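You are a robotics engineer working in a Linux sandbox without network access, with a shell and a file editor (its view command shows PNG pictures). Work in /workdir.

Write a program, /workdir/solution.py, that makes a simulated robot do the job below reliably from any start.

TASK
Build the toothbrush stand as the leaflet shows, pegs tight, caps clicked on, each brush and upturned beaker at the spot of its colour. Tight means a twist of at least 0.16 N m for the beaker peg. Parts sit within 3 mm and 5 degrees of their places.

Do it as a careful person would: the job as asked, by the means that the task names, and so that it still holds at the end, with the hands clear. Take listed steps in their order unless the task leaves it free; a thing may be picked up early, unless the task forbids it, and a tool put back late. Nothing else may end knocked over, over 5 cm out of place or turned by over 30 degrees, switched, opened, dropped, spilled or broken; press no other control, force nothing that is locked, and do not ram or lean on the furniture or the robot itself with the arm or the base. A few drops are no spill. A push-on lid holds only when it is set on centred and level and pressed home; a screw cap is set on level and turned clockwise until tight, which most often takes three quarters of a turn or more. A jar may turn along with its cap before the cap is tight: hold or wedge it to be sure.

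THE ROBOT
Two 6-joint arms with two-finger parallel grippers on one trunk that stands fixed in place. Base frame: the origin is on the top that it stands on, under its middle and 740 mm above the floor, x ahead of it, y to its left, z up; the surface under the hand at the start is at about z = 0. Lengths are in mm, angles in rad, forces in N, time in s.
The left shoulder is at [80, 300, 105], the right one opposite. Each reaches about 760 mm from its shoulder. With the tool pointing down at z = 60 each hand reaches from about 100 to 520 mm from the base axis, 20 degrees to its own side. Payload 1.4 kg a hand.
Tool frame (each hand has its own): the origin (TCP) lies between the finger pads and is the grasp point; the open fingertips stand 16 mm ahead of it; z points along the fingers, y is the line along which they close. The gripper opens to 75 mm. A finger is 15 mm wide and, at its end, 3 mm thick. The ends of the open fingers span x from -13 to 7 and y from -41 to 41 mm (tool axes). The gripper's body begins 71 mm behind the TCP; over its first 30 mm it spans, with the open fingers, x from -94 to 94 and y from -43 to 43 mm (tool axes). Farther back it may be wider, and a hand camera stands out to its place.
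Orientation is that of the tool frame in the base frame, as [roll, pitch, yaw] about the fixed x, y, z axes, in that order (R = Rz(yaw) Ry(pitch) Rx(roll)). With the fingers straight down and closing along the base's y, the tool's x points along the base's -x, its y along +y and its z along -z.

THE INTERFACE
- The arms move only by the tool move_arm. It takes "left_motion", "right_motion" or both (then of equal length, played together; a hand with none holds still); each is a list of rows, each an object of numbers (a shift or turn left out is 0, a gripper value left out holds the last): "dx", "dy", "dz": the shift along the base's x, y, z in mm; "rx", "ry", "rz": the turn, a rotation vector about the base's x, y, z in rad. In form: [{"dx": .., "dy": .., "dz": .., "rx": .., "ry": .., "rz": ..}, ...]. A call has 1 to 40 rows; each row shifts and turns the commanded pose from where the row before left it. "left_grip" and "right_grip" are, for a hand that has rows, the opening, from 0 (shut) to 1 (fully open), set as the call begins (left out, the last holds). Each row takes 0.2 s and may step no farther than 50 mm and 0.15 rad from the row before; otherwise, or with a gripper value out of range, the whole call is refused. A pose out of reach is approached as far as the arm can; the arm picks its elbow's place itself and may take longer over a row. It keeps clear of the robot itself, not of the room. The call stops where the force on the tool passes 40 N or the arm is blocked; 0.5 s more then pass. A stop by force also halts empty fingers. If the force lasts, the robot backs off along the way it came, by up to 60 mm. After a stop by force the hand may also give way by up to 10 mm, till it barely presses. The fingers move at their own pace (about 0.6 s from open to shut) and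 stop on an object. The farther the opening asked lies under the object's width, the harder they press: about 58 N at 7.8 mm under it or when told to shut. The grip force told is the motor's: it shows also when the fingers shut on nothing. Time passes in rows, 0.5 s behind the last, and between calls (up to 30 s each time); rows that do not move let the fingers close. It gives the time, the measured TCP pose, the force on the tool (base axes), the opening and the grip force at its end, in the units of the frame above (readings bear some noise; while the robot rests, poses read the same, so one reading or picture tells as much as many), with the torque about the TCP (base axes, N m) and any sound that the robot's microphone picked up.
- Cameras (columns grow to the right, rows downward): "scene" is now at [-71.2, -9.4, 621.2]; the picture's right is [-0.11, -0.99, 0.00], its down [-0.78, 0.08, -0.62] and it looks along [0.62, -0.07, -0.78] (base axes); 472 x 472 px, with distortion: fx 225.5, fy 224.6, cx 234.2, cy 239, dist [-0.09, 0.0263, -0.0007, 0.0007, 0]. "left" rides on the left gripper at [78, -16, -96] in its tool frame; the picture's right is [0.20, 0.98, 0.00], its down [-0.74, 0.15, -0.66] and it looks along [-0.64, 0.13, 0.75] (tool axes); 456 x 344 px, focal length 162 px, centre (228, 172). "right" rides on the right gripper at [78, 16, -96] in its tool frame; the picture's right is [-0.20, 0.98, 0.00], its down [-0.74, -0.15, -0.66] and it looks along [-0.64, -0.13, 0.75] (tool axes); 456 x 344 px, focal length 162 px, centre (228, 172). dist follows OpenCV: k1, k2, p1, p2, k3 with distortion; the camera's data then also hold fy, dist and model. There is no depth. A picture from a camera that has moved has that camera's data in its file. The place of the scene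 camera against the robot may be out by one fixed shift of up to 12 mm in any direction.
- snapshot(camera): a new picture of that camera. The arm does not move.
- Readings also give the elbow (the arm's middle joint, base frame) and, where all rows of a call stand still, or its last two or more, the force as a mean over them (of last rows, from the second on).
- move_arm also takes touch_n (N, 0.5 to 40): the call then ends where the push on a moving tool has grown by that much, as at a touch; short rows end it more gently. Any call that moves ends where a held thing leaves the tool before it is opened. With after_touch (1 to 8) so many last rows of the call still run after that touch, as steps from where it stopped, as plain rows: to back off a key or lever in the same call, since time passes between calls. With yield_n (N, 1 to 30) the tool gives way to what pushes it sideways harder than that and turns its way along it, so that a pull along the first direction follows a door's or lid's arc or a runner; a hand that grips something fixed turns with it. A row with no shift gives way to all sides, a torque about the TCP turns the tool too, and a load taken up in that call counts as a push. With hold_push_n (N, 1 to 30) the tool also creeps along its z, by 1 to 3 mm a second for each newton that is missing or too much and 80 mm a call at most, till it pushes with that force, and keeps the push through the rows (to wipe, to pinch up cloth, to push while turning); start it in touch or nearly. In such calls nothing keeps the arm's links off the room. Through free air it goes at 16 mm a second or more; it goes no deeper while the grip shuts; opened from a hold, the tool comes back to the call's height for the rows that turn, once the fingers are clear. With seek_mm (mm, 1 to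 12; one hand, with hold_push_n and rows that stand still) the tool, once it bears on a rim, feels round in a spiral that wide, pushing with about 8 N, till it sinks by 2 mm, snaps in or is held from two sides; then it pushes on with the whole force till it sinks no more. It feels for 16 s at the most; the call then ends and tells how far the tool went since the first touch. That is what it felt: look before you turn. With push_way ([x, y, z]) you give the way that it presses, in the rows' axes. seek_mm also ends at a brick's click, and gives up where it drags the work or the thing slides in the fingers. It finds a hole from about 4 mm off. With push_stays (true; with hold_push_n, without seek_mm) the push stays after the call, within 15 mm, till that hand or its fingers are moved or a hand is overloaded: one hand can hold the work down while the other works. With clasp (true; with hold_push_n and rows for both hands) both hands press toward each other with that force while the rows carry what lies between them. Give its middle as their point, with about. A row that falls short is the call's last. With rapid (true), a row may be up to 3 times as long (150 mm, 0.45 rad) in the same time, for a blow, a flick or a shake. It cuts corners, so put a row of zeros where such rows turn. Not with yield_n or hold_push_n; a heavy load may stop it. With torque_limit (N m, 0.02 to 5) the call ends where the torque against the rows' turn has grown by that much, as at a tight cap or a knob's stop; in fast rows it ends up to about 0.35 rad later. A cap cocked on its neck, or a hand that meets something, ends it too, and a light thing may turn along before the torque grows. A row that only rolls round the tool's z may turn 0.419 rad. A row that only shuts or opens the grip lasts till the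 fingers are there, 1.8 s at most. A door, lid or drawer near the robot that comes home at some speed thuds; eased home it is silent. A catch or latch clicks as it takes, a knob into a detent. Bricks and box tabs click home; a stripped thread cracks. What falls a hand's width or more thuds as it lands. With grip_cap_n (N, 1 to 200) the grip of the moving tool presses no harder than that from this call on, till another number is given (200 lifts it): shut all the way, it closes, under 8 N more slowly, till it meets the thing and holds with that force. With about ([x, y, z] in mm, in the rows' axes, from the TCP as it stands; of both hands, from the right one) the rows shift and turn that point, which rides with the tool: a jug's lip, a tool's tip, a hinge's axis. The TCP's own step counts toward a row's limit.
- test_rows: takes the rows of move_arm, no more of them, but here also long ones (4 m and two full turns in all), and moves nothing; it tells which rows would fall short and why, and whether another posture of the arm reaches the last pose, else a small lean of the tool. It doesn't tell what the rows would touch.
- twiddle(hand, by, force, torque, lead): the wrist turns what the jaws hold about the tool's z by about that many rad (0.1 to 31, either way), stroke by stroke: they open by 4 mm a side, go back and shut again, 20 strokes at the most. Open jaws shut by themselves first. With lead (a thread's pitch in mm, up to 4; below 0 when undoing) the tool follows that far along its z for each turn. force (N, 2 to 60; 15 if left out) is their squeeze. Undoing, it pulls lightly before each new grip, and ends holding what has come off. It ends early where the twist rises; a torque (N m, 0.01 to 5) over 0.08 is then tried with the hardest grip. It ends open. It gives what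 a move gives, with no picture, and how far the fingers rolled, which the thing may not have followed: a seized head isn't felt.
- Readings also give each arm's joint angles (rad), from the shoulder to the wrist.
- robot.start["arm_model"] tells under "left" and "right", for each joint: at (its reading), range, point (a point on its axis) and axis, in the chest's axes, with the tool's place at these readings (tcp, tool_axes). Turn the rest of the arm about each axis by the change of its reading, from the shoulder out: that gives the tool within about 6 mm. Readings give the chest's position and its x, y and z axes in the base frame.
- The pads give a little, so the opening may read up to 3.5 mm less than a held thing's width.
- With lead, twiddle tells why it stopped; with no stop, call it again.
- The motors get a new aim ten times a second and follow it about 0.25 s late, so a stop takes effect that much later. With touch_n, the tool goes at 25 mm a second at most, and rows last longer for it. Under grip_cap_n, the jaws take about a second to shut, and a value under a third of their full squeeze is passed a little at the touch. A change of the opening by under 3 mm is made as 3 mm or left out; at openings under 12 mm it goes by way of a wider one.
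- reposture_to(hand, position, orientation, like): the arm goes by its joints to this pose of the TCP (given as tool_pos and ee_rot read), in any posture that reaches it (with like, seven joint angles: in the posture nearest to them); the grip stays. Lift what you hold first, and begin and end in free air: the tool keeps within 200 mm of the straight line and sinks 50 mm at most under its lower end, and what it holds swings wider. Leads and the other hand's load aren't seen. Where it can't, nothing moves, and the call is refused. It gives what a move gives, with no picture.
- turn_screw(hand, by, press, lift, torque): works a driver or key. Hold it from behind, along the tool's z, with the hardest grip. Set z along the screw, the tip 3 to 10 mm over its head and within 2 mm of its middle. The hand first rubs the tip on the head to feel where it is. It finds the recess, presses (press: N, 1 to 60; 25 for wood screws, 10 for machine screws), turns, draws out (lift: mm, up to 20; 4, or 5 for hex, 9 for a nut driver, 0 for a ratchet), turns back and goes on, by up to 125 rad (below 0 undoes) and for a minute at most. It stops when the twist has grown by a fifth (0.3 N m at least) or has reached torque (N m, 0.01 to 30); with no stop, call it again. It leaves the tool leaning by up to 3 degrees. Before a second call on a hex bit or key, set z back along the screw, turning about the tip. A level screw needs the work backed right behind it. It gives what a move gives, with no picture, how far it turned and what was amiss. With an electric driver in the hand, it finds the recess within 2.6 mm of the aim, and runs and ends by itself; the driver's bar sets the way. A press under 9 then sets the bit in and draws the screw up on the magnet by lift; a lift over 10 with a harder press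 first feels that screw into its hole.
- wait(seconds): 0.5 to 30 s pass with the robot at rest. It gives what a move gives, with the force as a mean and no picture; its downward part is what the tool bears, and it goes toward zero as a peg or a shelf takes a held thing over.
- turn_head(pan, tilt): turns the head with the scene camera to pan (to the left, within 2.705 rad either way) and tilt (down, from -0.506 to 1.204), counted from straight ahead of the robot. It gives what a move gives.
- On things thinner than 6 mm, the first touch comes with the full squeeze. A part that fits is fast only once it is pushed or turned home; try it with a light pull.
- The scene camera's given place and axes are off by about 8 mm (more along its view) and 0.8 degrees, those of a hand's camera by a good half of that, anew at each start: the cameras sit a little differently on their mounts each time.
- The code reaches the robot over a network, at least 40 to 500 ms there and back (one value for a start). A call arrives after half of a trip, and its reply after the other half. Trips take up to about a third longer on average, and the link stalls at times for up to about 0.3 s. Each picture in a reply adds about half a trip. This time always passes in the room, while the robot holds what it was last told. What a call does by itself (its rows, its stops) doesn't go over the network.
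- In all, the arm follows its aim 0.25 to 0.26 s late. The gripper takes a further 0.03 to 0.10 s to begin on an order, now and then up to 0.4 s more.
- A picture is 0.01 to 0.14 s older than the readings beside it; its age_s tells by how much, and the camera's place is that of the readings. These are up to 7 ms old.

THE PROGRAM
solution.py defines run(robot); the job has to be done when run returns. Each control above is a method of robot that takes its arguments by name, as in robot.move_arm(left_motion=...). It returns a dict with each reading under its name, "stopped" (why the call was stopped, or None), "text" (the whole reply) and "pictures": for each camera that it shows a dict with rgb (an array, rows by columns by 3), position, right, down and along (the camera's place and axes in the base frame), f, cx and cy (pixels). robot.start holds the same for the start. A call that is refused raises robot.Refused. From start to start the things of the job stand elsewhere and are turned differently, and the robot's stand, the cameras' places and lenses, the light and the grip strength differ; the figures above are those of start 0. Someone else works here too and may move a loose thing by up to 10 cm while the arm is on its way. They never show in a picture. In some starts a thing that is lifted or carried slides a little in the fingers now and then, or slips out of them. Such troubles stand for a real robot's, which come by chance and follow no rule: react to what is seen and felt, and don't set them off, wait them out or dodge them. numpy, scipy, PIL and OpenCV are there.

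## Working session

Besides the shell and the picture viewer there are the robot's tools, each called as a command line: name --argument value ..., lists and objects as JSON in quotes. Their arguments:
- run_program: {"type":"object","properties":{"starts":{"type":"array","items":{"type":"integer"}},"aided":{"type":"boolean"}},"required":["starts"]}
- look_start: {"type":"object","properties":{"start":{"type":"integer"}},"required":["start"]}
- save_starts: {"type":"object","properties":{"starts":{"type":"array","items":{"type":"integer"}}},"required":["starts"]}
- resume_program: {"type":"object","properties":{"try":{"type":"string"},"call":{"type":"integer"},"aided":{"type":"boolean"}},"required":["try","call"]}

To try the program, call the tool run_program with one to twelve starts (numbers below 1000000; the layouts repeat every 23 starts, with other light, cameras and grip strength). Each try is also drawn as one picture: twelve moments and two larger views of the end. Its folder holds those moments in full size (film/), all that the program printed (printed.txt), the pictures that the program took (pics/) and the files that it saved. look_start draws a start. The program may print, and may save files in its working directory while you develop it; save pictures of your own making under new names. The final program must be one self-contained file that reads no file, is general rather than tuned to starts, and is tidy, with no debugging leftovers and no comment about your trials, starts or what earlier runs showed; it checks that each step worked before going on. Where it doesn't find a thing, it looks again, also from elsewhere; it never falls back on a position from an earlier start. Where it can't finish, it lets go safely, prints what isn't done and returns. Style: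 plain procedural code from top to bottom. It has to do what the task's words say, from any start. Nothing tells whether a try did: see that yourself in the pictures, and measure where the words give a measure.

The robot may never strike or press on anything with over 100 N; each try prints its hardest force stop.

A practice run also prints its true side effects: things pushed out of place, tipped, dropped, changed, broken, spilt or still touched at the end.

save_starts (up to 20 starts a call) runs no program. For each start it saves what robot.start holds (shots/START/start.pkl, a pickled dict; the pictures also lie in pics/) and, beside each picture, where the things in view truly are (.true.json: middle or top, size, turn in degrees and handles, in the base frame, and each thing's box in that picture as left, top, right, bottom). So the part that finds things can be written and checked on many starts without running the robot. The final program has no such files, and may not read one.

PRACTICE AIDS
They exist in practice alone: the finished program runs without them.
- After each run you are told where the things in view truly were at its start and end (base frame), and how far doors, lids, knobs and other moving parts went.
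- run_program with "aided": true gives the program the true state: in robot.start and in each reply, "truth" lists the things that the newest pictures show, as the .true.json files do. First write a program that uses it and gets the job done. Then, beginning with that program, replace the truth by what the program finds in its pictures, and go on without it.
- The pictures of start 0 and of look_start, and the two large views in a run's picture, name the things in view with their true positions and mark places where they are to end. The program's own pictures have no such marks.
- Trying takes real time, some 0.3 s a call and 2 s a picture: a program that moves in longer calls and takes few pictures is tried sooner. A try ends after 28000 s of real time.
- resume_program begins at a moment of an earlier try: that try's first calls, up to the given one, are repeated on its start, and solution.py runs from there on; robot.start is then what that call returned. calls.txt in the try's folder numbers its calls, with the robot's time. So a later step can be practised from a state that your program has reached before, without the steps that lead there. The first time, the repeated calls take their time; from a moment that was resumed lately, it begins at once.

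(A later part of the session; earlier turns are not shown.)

```bash
cd /workdir; ls; ls dev v runs; cat dev/lib0.py
```

```text
dev
pics
runs
shots
solution.py
start0
v
dev:
an1.py
an2.py
an3.py
an3g.py
an4.py
an5.py
an6.py
an7.py
an8.py
e1.py
e2.py
fitkin.py
foot_views.pkl
lib0.py
vis0.py

runs:
002_start1
004_start0
005_start0
006_start0
006_start11
006_start3
006_start8
007_start3

v:
a.png
b.png
m0.png
m1.png
s0.png
s1.png
import numpy as np, pickle, time
from scipy.spatial.transform import Rotation as Rot
LOG=[]
SG={'left':-1,'right':1}
def rpy(r): return Rot.from_euler('xyz',r).as_matrix()
def Rx(t): return Rot.from_rotvec([t,0,0]).as_matrix()
def Ry(t): return Rot.from_rotvec([0,t,0]).as_matrix()
def Rz(t): return Rot.from_rotvec([0,0,t]).as_matrix()
def T(R,p):
    M=np.eye(4);M[:3,:3]=R;M[:3,3]=p;return M
def tool(yaw,tilt,side=0):
    return Rz(yaw)@Rx(side)@Ry(-tilt)@np.diag([-1.,1,-1])
L1,L2,B,L3,L4,OX=264.1,252.3,0.2407,72.9,167.7,44.
def qof(r,h):
    j=r[h+'_joint angles'];s=SG[h]
    return np.array([s*j[0],j[1],j[3],j[4],s*(j[5]-np.pi/2),s*j[6]])
def fk(h,q):
    p=np.array([60,-300.*SG[h],105]); M=Rz(q[0])
    p=p+M@[20,0,0]; M=M@Ry(q[1]); p=p+M@[0,0,L1]
    M=M@Ry(q[2]); p=p+M@Ry(-B)@[0,0,L2]
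    M=M@Ry(q[3]); p=p+M@[0,0,L3]
    M=M@Rx(q[4])@Rz(q[5])
    return T(M,p+M@[OX,0,L4])
LO=np.array([-2.58,-1.53,0.04,-1.53,-1.53,-2.05]);HI=np.array([2.58,2.05,3.05,1.53,1.53,2.05])
def ik(h,P):
    M=P[:3,:3];W=P[:3,3]-M@[OX,0,L4]-[60,-300.*SG[h],105]
    a=np.arctan2(W[1],W[0]);N=Rz(-a)@M
    ph=-np.arcsin(N[1,2]);th=np.arctan2(N[0,2],N[2,2])
    if th<-1: th+=2*np.pi
    ps=np.arctan2(N[1,0],N[1,1])
    r=np.hypot(W[0],W[1])-20-L3*np.sin(th);z=W[2]-L3*np.cos(th)
    c=(r*r+z*z-L1**2-L2**2)/(2*L1*L2)
    if abs(c)>1: return None
    e=np.arccos(c);q1=np.arctan2(r,z)-np.arctan2(L2*np.sin(e),L1+L2*c)
    q=np.array([a,q1,e+B,th-q1-e-B,ph,ps])
    return q if (q>LO).all() and (q<HI).all() else None
class Arm:
    def __init__(s,robot,h):
        s.r=robot;s.h=h;st=robot.start;s.last=st
        s.cmd=T(rpy(st[h+'_ee_rot']),st[h+'_tool_pos'])
    def path(s,Ps,**kw):
        rows=[];c=s.cmd
        for P in Ps:
            d=P[:3,3]-c[:3,3]; rv=Rot.from_matrix(P[:3,:3]@c[:3,:3].T).as_rotvec()
            n=int(max(1,np.ceil(np.linalg.norm(d)/49),np.ceil(np.linalg.norm(rv)/0.149)))
            rows+=[dict(zip(('dx','dy','dz','rx','ry','rz'),map(float,np.r_[d,rv]/n)))]*n; c=P
        if 'grip' in kw: kw[s.h+'_grip']=kw.pop('grip')
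        r=s.r.move_arm(**{s.h+'_motion':rows},**kw)
        s.cmd=c;s.last=r
        LOG.append(('go',s.h,c,kw,r))
        x=[l for l in r['text'].split('\n') if not l.startswith(('left_','right_','time_s','chest','head pan','left joints','right joints'))]
        if x or r['stopped']: print(s.h,r['stopped'],x)
        return r
    def goq(s,q,**kw):
        q0=ik(s.h,s.cmd)
        n=int(max(1,np.ceil(np.abs(q-q0).max()/0.11),np.ceil(np.linalg.norm(fk(s.h,q)[:3,3]-s.cmd[:3,3])/40)))
        return s.path([fk(s.h,q0+(q-q0)*t) for t in np.arange(1,n+1)/n],**kw)
    def go(s,p,R,**kw):
        q=ik(s.h,T(R,p))
        if q is None: print('no ik',s.h,p); return None
        return s.goq(q,**kw)
    def sync(s,p,R):
        r=s.r.reposture_to(hand=s.h,position=list(map(float,p)),orientation=list(map(float,Rot.from_matrix(R).as_euler('xyz'))))
        s.cmd=T(R,p);s.last=r;LOG.append(('go',s.h,s.cmd,{'rep':1},r));return r
    def snap(s,c=None):
        r=s.r.snapshot(camera=c or s.h); LOG.append(('snap',c or s.h,s.last,r)); return r
def save(): pickle.dump(LOG,open('log.pkl','wb'))
```

```bash
cd /workdir; cat dev/vis0.py; cat dev/an3.py; cat dev/an5.py; cat dev/an7.py
```

```text
import numpy as np, cv2
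from types import SimpleNamespace as NS
from scipy.spatial.transform import Rotation as Rot
inv=np.linalg.inv
def T(R,p):
    M=np.eye(4);M[:3,:3]=R;M[:3,3]=p;return M
def twist(x): return T(Rot.from_rotvec(x[3:]).as_matrix(),x[:3])
def untwist(M): return np.r_[M[:3,3],Rot.from_matrix(M[:3,:3]).as_rotvec()]
def ap(M,P): return np.asarray(P)@M[:3,:3].T+M[:3,3]
def unit(v): return v/np.linalg.norm(v,axis=-1,keepdims=True)
def loft(lo,hi,mat,crease=False):
    lo,hi=np.array(lo,float),np.array(hi,float);n=len(lo);V=np.r_[lo,hi];c=V.mean(0)
    i=np.arange(n);j=(i+1)%n
    N=np.cross(lo[j]-lo[i]+hi[j]-hi[i],hi[i]-lo[i]);mid=(lo[i]+lo[j]+hi[i]+hi[j])/4
    N=unit(np.r_[N,[np.cross(lo[1]-lo[0],lo[2]-lo[1]),np.cross(hi[1]-hi[0],hi[2]-hi[1])]]);mid=np.r_[mid,[lo.mean(0),hi.mean(0)]]
    N*=np.sign(((mid-c)*N).sum(1))[:,None]
    E=np.r_[np.c_[i,j,i,i*0+n],np.c_[i+n,j+n,i,i*0+n+1],np.c_[j,j+n,i,j]]
    return NS(V=V,N=N,d=(N*mid).sum(1),mid=mid,E=E,mat=mat,c=c,r=np.linalg.norm(V-c,axis=1).max(),crease=crease,n=n)
def box(x,y,z0,z1,w,l,mat,**k):
    s=np.array([(-1,-1),(1,-1),(1,1),(-1,1)])*[w/2,l/2]+[x,y]
    return loft(np.c_[s,[z0]*4],np.c_[s,[z1]*4],mat,**k)
def cone(x,y,z0,z1,d0,d1,mat,n=24,**k):
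    a=np.arange(n)*2*np.pi/n;s=np.c_[np.cos(a),np.sin(a)]/2*(1+(np.pi/n)**2/3)
    return loft(np.c_[s*d0+[x,y],[z0]*n],np.c_[s*d1+[x,y],[z1]*n],mat,**k)
def camera(p):
    dist=np.array(p.get('dist',np.zeros(5)),float)
    R=np.c_[p['right'],p['down'],p['along']];R=Rot.from_matrix(R).as_matrix()
    return NS(pose=T(R,p['position']),f=np.array([p['f'],p.get('fy',p['f'])]),c=np.array([p['cx'],p['cy']])-0.5,dist=dist,rgb=np.asarray(p['rgb']))
def bend(cam,x):
    k1,k2,p1,p2,k3=cam.dist
    if not k1: return x
    r2=np.minimum((x*x).sum(-1,keepdims=True),4);xy=x[...,:1]*x[...,1:]
    return x*(1+r2*(k1+r2*(k2+r2*k3)))+2*xy*[p1,p2]+(r2+2*x*x)*[p2,p1]
def pix(cam,P):
    return bend(cam,P[...,:2]/np.maximum(P[...,2:],1e-3))*cam.f+cam.c
def rays(cam,uv):
    y=(uv-cam.c)/cam.f;x=y
    if cam.dist[0]:
        for _ in range(8): x=x+y-bend(cam,x)
    return np.concatenate([x,np.ones_like(x[...,:1])],-1)
def cast(items,D):
    """items: (solid, pose in camera frame). depth and index of first hit"""
    best=np.full(len(D),np.inf);who=np.full(len(D),-1);U=unit(D)
    for k,(s,M) in enumerate(items):
        c=M[:3,:3]@s.c+M[:3,3];a=U@c
        m=np.flatnonzero((c@c-a*a<s.r**2)&(a>-s.r))
        if not len(m): continue
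        N=s.N@M[:3,:3].T;d=s.d+N@M[:3,3];q=D[m]@N.T
        t=d/np.where(np.abs(q)<1e-9,1e-9,q)
        t0=np.where(q<0,t,-np.inf).max(1);t1=np.where(q>=0,t,np.inf).min(1)
        hit=(t0<t1)&(t0>0)&(t0<best[m]);best[m[hit]]=t0[hit];who[m[hit]]=k
    return best,who
def outline(cam,s,M,step=3.):
    eye=-M[:3,:3].T@M[:3,3];front=s.N@eye>s.d
    a,b=front[s.E[:,2]],front[s.E[:,3]];keep=a!=b
    if s.crease: keep|=a&b&(s.E[:,3]==s.n+1)
    E=s.E[keep]
    if not len(E): return np.zeros((0,3)),np.zeros((0,2)),np.zeros((0,2)),np.zeros(0,bool)
    face=np.where(front[E[:,3]],E[:,3],E[:,2]);A,B=s.V[E[:,0]],s.V[E[:,1]]
    ln=np.linalg.norm(unit(A-eye)-unit(B-eye),axis=1)*cam.f[0]*1.2;cum=np.cumsum(ln)
    n=max(8,int(cum[-1]/step));at=(np.arange(n)+.5)*cum[-1]/n;k=np.searchsorted(cum,at);w=((cum[k]-at)/ln[k])[:,None]
    P=A[k]*w+B[k]*(1-w);Pc=ap(M,P);uv=pix(cam,Pc)
    t=pix(cam,ap(M,P+unit(B-A)[k]*.01))-uv;nr=unit(np.c_[t[:,1],-t[:,0]]+1e-12)
    inn=pix(cam,ap(M,P+unit(s.mid[face[k]]-P)*.01))-uv
    nr*=-np.sign((inn*nr).sum(1))[:,None]
    H,W=cam.rgb.shape[:2]
    ok=(Pc[:,2]>10)&(uv>3).all(1)&(uv<[W-4,H-4]).all(1)
    return P[ok],uv[ok],nr[ok],(front[E[:,2]]&front[E[:,3]])[k][ok]
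def sample(img,uv):
    sh=uv.shape[:-1];m=uv.reshape(len(uv),-1,2).astype(np.float32)
    return cv2.remap(img,m,None,cv2.INTER_LINEAR,borderMode=cv2.BORDER_REPLICATE).reshape(sh+img.shape[2:])
import sys; sys.path.insert(0,'dev')
from lib0 import *
from vis0 import *
from scipy.optimize import least_squares
np.set_printoptions(precision=2,suppress=True,linewidth=170)
G0=dict(top=20,rl=141,rw=33,su=86.5,sw=12.4,bv=-32,bd=14,b1=18,b2=54,cu=146,cv=-36.5,cd=12)
def foot(g):
    z=g['top'];S=[box(0,0,0,z,360,90,'foot'),box(0,0,z,z+.02,g['rl'],g['rw'],'recess')]
    for s in(-1,1):
        S+=[box(s*g['su'],0,z,z+.02,g['sw'],g['sw'],'recess'),cone(s*g['b1'],g['bv'],z,z+.02,g['bd'],g['bd'],'spot'),cone(s*g['b2'],g['bv'],z,z+.02,g['bd'],g['bd'],'spot'),cone(s*g['cu'],g['cv'],z,z+.02,g['cd'],g['cd'],'spot')]
    S[0]=box(0,0,z-.02,z,360,90,'foot')
    return S
F=T(Rz(-np.pi/2),[258,-60,0])
def prep(cam):
    im=cam.rgb.astype(np.float32);L=np.log(im+4)
    bl=L[...,2]-L[...,0];m=(bl>np.percentile(bl[:150],60))&(im.min(2)>25);m[150:]=False
    L=L-np.median(L[m],0)
    cam.feat=np.dstack([L[...,0]-L[...,2],L[...,1]-(L[...,0]+L[...,2])/2,L.mean(2)]).astype(np.float32)
    f=cam.feat;cam.p=np.exp(-.5*(((f[...,0]-.55)/.18)**2+((f[...,1]-.05)/.08)**2+(np.minimum(f[...,2]-.2,0)/.15)**2)).astype(np.float32)
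    cam.im=im
    cam.dark=cv2.dilate(cv2.morphologyEx((f[...,2]<-.9).astype(np.uint8),cv2.MORPH_OPEN,np.ones((3,3))),np.ones((9,9)));cam.dark[:125]=0
def samples(cam,S,M):
    o=[]
    for k,s in enumerate(S):
        P,uv,n,_=outline(cam,s,M);o.append((P,uv,n*(1 if k==0 else -1),np.full(len(P),k)))
    return [np.concatenate(x) for x in zip(*o)]
def match(cam,uv,n,R):
    d=np.arange(-R-3,R+3.01,.5);t=np.c_[-n[:,1],n[:,0]]
    pts=uv[:,None]+d[None,:,None]*n[:,None]
    pr=sum(sample(cam.im,pts+k*t[:,None]) for k in(-.8,0,.8))/3;pp=sample(cam.p,pts)
    g=np.linalg.norm(pr[:,2:]-pr[:,:-2],axis=2);g=np.c_[g[:,:1],g,g[:,-1:]]
    sc=np.minimum(g,60)[:,6:-6]*pp[:,1:-11]+1e-3*g[:,6:-6];pk=(g[:,6:-6]>=g[:,5:-7])&(g[:,6:-6]>=g[:,7:-5])
    sc=sc*pk*np.exp(-.5*(d[6:-6]/R)**2);i=sc.argmax(1)+6;r=np.arange(len(i))
    w=g[r[:,None],i[:,None]+np.arange(-3,4)];w=np.maximum(w-w.max(1,keepdims=True)*.3,0)
    off=d[i]+(w*np.arange(-3,4)).sum(1)/(w.sum(1)+1e-9)*.5
    ok=(sc.max(1)>3)&(sample(cam.dark,uv[:,None])[:,0]==0)
    return uv+off[:,None]*n,ok
def locate(cam):
    S=foot(G0);M=inv(cam.pose)@F
    best=(-1,)
    for rz in np.arange(-6,7,2)*np.pi/180:
        M1=twist([0,0,0,0,0,rz])@M;P,uv,n,k=samples(cam,S,M1)
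        sh=np.stack(np.meshgrid(np.arange(-36,37,2),np.arange(-36,37,2)),-1).reshape(-1,2)
        sc=(sample(cam.p,(uv-4*n)[::2,None]+sh)-sample(cam.p,(uv+4*n)[::2,None]+sh)).sum(0)
        if sc.max()>best[0]: s=sh[sc.argmax()]/cam.f;best=(sc.max(),twist([0,0,0,-s[1]*.75,s[0]*.75,0])@M1)
    M=best[1]
    for R in(16,12,9,6,4,2,2):
        P,uv,n,k=samples(cam,S,M);tg,ok=match(cam,uv,n,R)
        f=lambda x:np.r_[((pix(cam,ap(twist(x)@M,P[ok]))-tg[ok])*n[ok]).sum(1),x*[.02,.02,.02,3,3,3]]
        s=least_squares(f,np.zeros(6),loss='cauchy',f_scale=max(R/6,.3));M=twist(s.x)@M
    return M,(P[ok],tg[ok],n[ok],k[ok]),s.fun[:-6],ok.mean()
if __name__=='__main__':
  out=[]
  for run in(0,3,8,11):
    L=pickle.load(open(f'runs/006_start{run}/log.pkl','rb'));prev=None
    for j,e in enumerate(L):
        if e[0]=='snap':
            h=e[1];cam=camera(e[3]['pictures'][h]);prep(cam)
            try: M,m,r,fr=locate(cam)
            except Exception as x: print('fail',x);continue
            out.append(NS(run=run,h=h,j=j,pose=cam.pose,M=M,m=m,r=r,fr=fr,last=e[2],cmd=L[j-1][2],cmd0=[x for x in L[:j-1] if x[0]=='go' and x[1]==h][-1][2]))
    for h in SG:
        o=[x for x in out if x.run==run and x.h==h]
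        print(run,h,'n',np.array([len(x.r) for x in o]).min(),'frac',np.sort([x.fr for x in o])[:4],'mad',np.sort([np.median(np.abs(x.r)) for x in o])[[15,-3,-2,-1]])
  pickle.dump(out,open('dev/foot_views.pkl','wb'))
import sys; sys.path.insert(0,'dev')
from an3 import *
import lib0
V=pickle.load(open('dev/foot_views.pkl','rb'))
cam=NS(f=np.array([162.5,162.5]),c=np.array([227.5,171.5]),dist=np.zeros(5))
def mount(h):
    X=T(np.c_[[-SG[h]*.203,.979,0],[-.737,-SG[h]*.153,-.658],[-.644,-SG[h]*.133,.754]],[78,SG[h]*16.3,-96.5]);X[:3,:3]=Rot.from_matrix(X[:3,:3]).as_matrix();return X
lib0.LO-=.1;lib0.HI+=.1
def frames(h,q):
    o=[];p=np.array([60,-300.*SG[h],105]); M=Rz(q[0]);o.append((p,M[:,2]))
    p=p+M@[20,0,0]; M=M@Ry(q[1]);o.append((p,M[:,1])); p=p+M@[0,0,L1]
    M=M@Ry(q[2]);o.append((p,M[:,1])); p=p+M@Ry(-B)@[0,0,L2]
    M=M@Ry(q[3]);o.append((p,M[:,1])); p=p+M@[0,0,L3]
    o.append((p,M[:,0]));M=M@Rx(q[4])@Rz(q[5]);o.append((p,M[:,2]))
    return o,T(M,p+M@[OX,0,L4])
def prepv(x):
    h=x.h;X=mount(h);q=ik(h,x.pose@inv(X));x.q=q
    o,P=frames(h,q);x.P=P
    x.S=np.array([np.r_[P[:3,:3].T@np.cross(a,P[:3,3]-p),P[:3,:3].T@a] for p,a in o]).T  # joint twists in tool frame
    ms=[((o[1][0]+o[2][0])/2,1.2,1),((o[2][0]+o[3][0])/2,.9,2),(o[3][0],.4,2),(o[4][0],.4,3),(ap(P,[-25,0,-100]),.7,5)]
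    x.tau=np.array([sum(np.cross(c-p,[0,0,-9.8*m])@a for c,m,k in ms if k>=j)/1e3 for j,(p,a) in enumerate(o)])
    x.dir=np.clip((ik(h,x.cmd)-q)/np.array([6,15,17,20,19,27])*1e3*2,-1,1)
    Pt=F@inv(x.M)@inv(X);x.e=untwist(inv(P)@Pt)
    Pp,tg,n,k=x.m;g=lambda e:((pix(cam,ap(inv(P@twist(e)@X)@F,Pp))-tg)*n).sum(1)
    r=g(x.e);J=np.stack([(g(x.e+np.eye(6)[i]*1e-5)-r)/1e-5 for i in range(6)],1)/np.sqrt(1+(r/.25)**2)[:,None]
    C=inv(J.T@J/.5**2+np.diag([1e-3]*3+[10]*3))+np.diag([.1,.1,.1,5e-4,5e-4,5e-4])**2;x.W=np.linalg.cholesky(inv(C)).T
    x.base=np.array([np.r_[P[:3,:3].T@a,0,0,0] for a in np.eye(3)]+[np.r_[P[:3,:3].T@np.cross(a,P[:3,3]-o[0][0]),P[:3,:3].T@a] for a in np.eye(3)]).T
    x.links=np.array([np.r_[P[:3,:3].T@unit(o[i+1][0]-o[i][0]),0,0,0] for i in(1,2,3)]).T
def design(x,use):
    c=dict(mount=(np.eye(6),[3,3,3,.01,.01,.01]),base=(x.base,[3,3,3,.01,.01,.01]),off=(x.S,[.04]*6),grav=(x.S*x.tau,[.01,.01,.01,.03,.05,.05]),dir=(x.S*x.dir,[.01]*6),
       gain=(x.S*(x.q-[0,.3,1.2,1.2,0,0]),[.02]*6),sg=(x.S*np.tanh(x.tau/.03),[.01]*6),links=(x.links,[2]*3),sin=(np.c_[x.S*np.sin(x.q),x.S*np.cos(x.q)],[.02]*12),sin2=(np.c_[x.S*np.sin(2*x.q),x.S*np.cos(2*x.q)],[.01]*12))
    return np.concatenate([c[u][0] for u in use],1),np.concatenate([c[u][1] for u in use])
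def fit(o,use):
    A=np.concatenate([x.W@design(x,use)[0] for x in o]);b=np.concatenate([x.W@x.e for x in o]);sd=design(o[0],use)[1]
    w=np.ones(len(b))
    for it in range(6):
        s=np.linalg.lstsq(np.r_[A*w[:,None],np.diag(1/sd)],np.r_[b*w,0*sd],rcond=None)[0];r=A@s-b;w=1/np.sqrt(1+(r/(3*np.median(abs(r))*1.5))**2)
    R=np.array([x.e-design(x,use)[0]@s for x in o]);R[:,3:]*=57.3
    return s,np.median(abs(R),0)*1.48,np.median(abs(r))*1.48
if __name__=='__main__':
  for x in V: prepv(x)
  for use in (['mount','off'],['mount','base','off'],['mount','base','off','grav'],['mount','base','off','dir'],['mount','base','off','gain'],['mount','base','off','gain','dir'],['mount','base','off','grav','dir','gain'],['mount','base','off','grav','dir','gain','sg','links'],['mount','base','off','grav','dir','sin','sin2']):
    print(use);z=[]
    for run in(0,3,8,11):
      for h in SG:
        s,sd,chi=fit([x for x in V if x.run==run and x.h==h][:30],use);z.append(np.r_[sd,chi])
    z=np.array(z);print('   ',z.mean(0),z[:,-1])
import sys; sys.path.insert(0,'dev')
from an5 import *
for x in V: prepv(x)
def rots(a,t):
    v=np.zeros((len(t),3));v[:,a]=t;return Rot.from_rotvec(v).as_matrix()
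GR=dict(mount=[4,4,4,.008,.008,.008],base=[3,3,3,.01,.01,.01],off=[.04]*6,dir=[.003]*6,gain=[.015]*6,grav=[.004,.004,.004,.01,.02,.02],links=[2,2,2,2],tilt=[.01]*6,sin=[.02]*12,sin2=[.01]*12,lat=[2]*3)
def model(h,Q,TAU,DIR,p):
    g=lambda k:p.get(k,np.zeros(len(GR[k])))
    q=Q+g('off')+g('dir')*DIR+g('gain')*(Q-[0,.3,1.2,1.2,0,0])+g('grav')*TAU+g('sin')[:6]*np.sin(Q)+g('sin')[6:]*np.cos(Q)+g('sin2')[:6]*np.sin(2*Q)+g('sin2')[6:]*np.cos(2*Q)
    l=g('links');t=g('tilt');la=g('lat');Bs=twist(g('base'))
    P=np.array([60,-300.*SG[h],105])+Bs[:3,3];M=Bs[:3,:3]@rots(2,q[:,0])
    P=P+M@[20+l[3],la[0],0];M=M@Rx(t[0])@rots(1,q[:,1]);P=P+M@[0,0,L1+l[0]]
    M=M@Rx(t[1])@Rz(t[2])@rots(1,q[:,2]);P=P+M@Ry(-B)@[0,0,L2+l[1]]
    M=M@Rx(t[3])@Rz(t[4])@rots(1,q[:,3]);P=P+M@[0,0,L3+l[2]]
    M=M@Rz(t[5])@rots(0,q[:,4]);P=P+M@[la[1],la[2],0];M=M@rots(2,q[:,5]);P=P+M@[OX,0,L4]
    m=twist(g('mount'));return P+M@m[:3,3],M@m[:3,:3]
def fit2(o,use):
    h=o[0].h;Q=np.array([x.q for x in o]);TAU=np.array([x.tau for x in o]);DIR=np.array([x.dir for x in o])
    Pt=np.array([x.P@twist(x.e) for x in o]);W=np.array([x.W for x in o]);sd=np.concatenate([GR[u] for u in use]);ix=np.cumsum([0]+[len(GR[u]) for u in use])
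    un=lambda z:{u:(z*sd)[ix[i]:ix[i+1]] for i,u in enumerate(use)}
    def err(z):
        P,M=model(h,Q,TAU,DIR,un(z))
        return np.c_[np.einsum('nji,nj->ni',M,Pt[:,:3,3]-P),Rot.from_matrix(M.transpose(0,2,1)@Pt[:,:3,:3]).as_rotvec()]
    def f(z):
        r=np.einsum('nij,nj->ni',W,err(z)).ravel();return np.r_[np.sign(r)*np.sqrt(9*np.log1p(r*r/9)),z]
    s=least_squares(f,np.zeros(len(sd)));ev=s.cost+.5*np.linalg.slogdet(s.jac.T@s.jac)[1]
    e=err(s.x);e[:,3:]*=57.3
    return un(s.x),ev,np.median(abs(e),0)*1.48
def go(use,show=False):
    z=[];E=[]
    for run in(0,3,8,11):
      for h in SG:
        p,ev,sd=fit2([x for x in V if x.run==run and x.h==h][:30],use);z.append(ev);E.append(sd)
        if show: print(run,h[0],*[np.where(np.array(GR[u])>.5,p[u],p[u]*1e3).round().astype(int) for u in use])
    print(use,np.array(z).round(),round(sum(z)),np.mean(E,0))
if __name__=='__main__':
    b=['mount','off','dir']
    for e in([],['base'],['grav'],['links'],['base','grav'],['base','links'],['base','gain'],['base','tilt'],['base','sin'],['base','sin2'],['base','lat'],['grav','links'],['base','grav','links'],['base','grav','links','tilt'],['base','grav','links','gain'],['base','grav','links','sin2']): go(b+e)
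    go(b+['base','grav','links'],True)
```

View /workdir/start0/pics/000_scene.png

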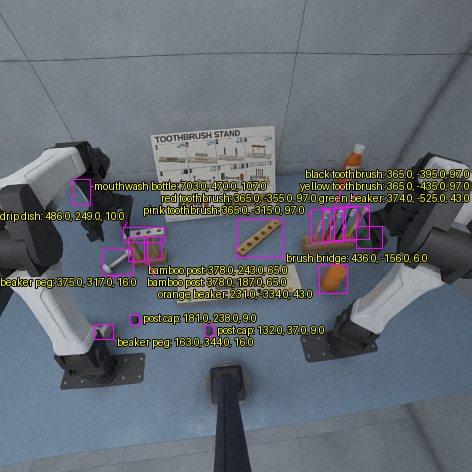

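```bash
cd /workdir; cat > dev/mont.py <<'E'
import pickle,sys,numpy as np,cv2
def snaps(path):
    return [e for e in pickle.load(open(path,'rb')) if e[0]=='snap']
def mont(ims,cols,out,sc=1,gain=1):
    H=max(i.shape[0] for i in ims);W=max(i.shape[1] for i in ims)
    rows=(len(ims)+cols-1)//cols;M=np.zeros((rows*H,cols*W,3),np.uint8)
    for k,i in enumerate(ims): M[k//cols*H:k//cols*H+i.shape[0],k%cols*W:k%cols*W+i.shape[1]]=i
    if sc!=1: M=cv2.resize(M,None,fx=sc,fy=sc,interpolation=cv2.INTER_CUBIC)
    cv2.imwrite(out,M[...,::-1])
if __name__=='__main__':
    S=snaps(sys.argv[1]);ix=list(map(int,sys.argv[2].split(',')))
    mont([np.asarray(S[i][3]['pictures'][S[i][1]]['rgb'])[:200] for i in ix],3,'v/a.png',1.3)
E
python3 dev/mont.py runs/007_start3/log.pkl 0,1,2,3,4,5,6,7,13,14,15,16,17,18,19,20,21,22,23,24,25; cat shots/3/pics/000_scene.true.json | head -c 5000
```

```text
{"time_s": 0.0, "things": [{"name": "drip dish", "centre": [416.0, 31.0, 10.0], "size": [140.0, 32.0, 19.0], "yaw": -21.0, "tilt": 0, "foot_top_z": [0.0, 19.0], "box": [174, 174, 194, 212]}, {"name": "brush bridge", "centre": [433.0, -171.0, 6.0], "size": [204.0, 34.0, 12.0], "yaw": 114.0, "tilt": 0, "foot_top_z": [0.0, 12.0], "box": [216, 161, 269, 196]}, {"name": "bamboo post", "centre": [378.0, 243.0, 65.0], "size": [19.0, 19.0, 115.0], "yaw": -90.0, "tilt": 0, "foot_top_z": [7.0, 122.0], "box": [101, 190, 122, 215]}, {"name": "bamboo post", "centre": [378.0, 187.0, 65.0], "size": [19.0, 19.0, 115.0], "yaw": -90.0, "tilt": 0, "foot_top_z": [7.0, 122.0], "box": [121, 186, 139, 212]}, {"name": "green beaker", "centre": [230.0, -504.0, 43.0], "size": [56.0, 56.0, 86.0], "yaw": 167.0, "tilt": 0, "foot_top_z": [0.0, 86.0], "box": [349, 186, 372, 213]}, {"name": "orange beaker", "centre": [121.0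, -169.0, 43.0], "size": [56.0, 56.0, 86.0], "yaw": 175.0, "tilt": 0, "foot_top_z": [0.0, 86.0], "box": [260, 241, 284, 271]}, {"name": "red toothbrush", "centre": [365.0, -355.0, 97.0], "size": [12.0, 18.0, 185.0], "yaw": -90.0, "tilt": 0, "foot_top_z": [4.0, 189.0], "box": [301, 137, 321, 175]}, {"name": "yellow toothbrush", "centre": [368.0, -431.0, 97.0], "size": [12.0, 18.0, 185.0], "yaw": -105.0, "tilt": 3, "foot_top_z": [4.0, 190.0], "box": [323, 132, 343, 171]}, {"name": "pink toothbrush", "centre": [365.0, -315.0, 97.0], "size": [12.0, 18.0, 185.0], "yaw": -90.0, "tilt": 0, "foot_top_z": [4.0, 189.0], "box": [290, 139, 307, 178]}, {"name": "black toothbrush", "centre": [365.0, -395.0, 97.0], "size": [12.0, 18.0, 185.0], "yaw": -90.0, "tilt": 0, "foot_top_z": [4.0, 189.0], "box": [312, 135, 334, 174]}, {"name": "post cap", "centre": [159.0, 152.0, 9.0], "size": [21.0, 21.0, 17.0], "yaw": -36.0, "tilt": 0, "foot_top_z": [0.0, 17.0], "box": [149, 268, 158, 278]}, {"name": "beaker peg", "centre": [276.0, 324.0, 16.0], "size": [36.0, 36.0, 95.0], "yaw": -22.0, "tilt": 87, "foot_top_z": [-4.0, 36.0], "box": [78, 231, 103, 264]}, {"name": "post cap", "centre": [272.0, 191.0, 9.0], "size": [21.0, 21.0, 17.0], "yaw": 90.0, "tilt": 0, "foot_top_z": [0.0, 17.0], "box": [133, 236, 142, 244]}, {"name": "beaker peg", "centre": [447.0, 283.0, 16.0], "size": [36.0, 36.0, 95.0], "yaw": 96.0, "tilt": 87, "foot_top_z": [-10.0, 42.0], "box": [102, 184, 114, 213]}, {"name": "mouthwash bottle", "centre": [703.0, 470.0, 107.0], "size": [76.0, 76.0, 213.0], "yaw": -95.0, "tilt": 0, "foot_top_z": [0.0, 213.0], "box": [26, 133, 51, 161]}, {"name": "lid", "centre": [703.0, 470.0, 202.0], "size": [38.0, 38.0, 30.0], "yaw": -95.0, "tilt": 0, "foot_top_z": [187.0, 217.0]}]}
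```

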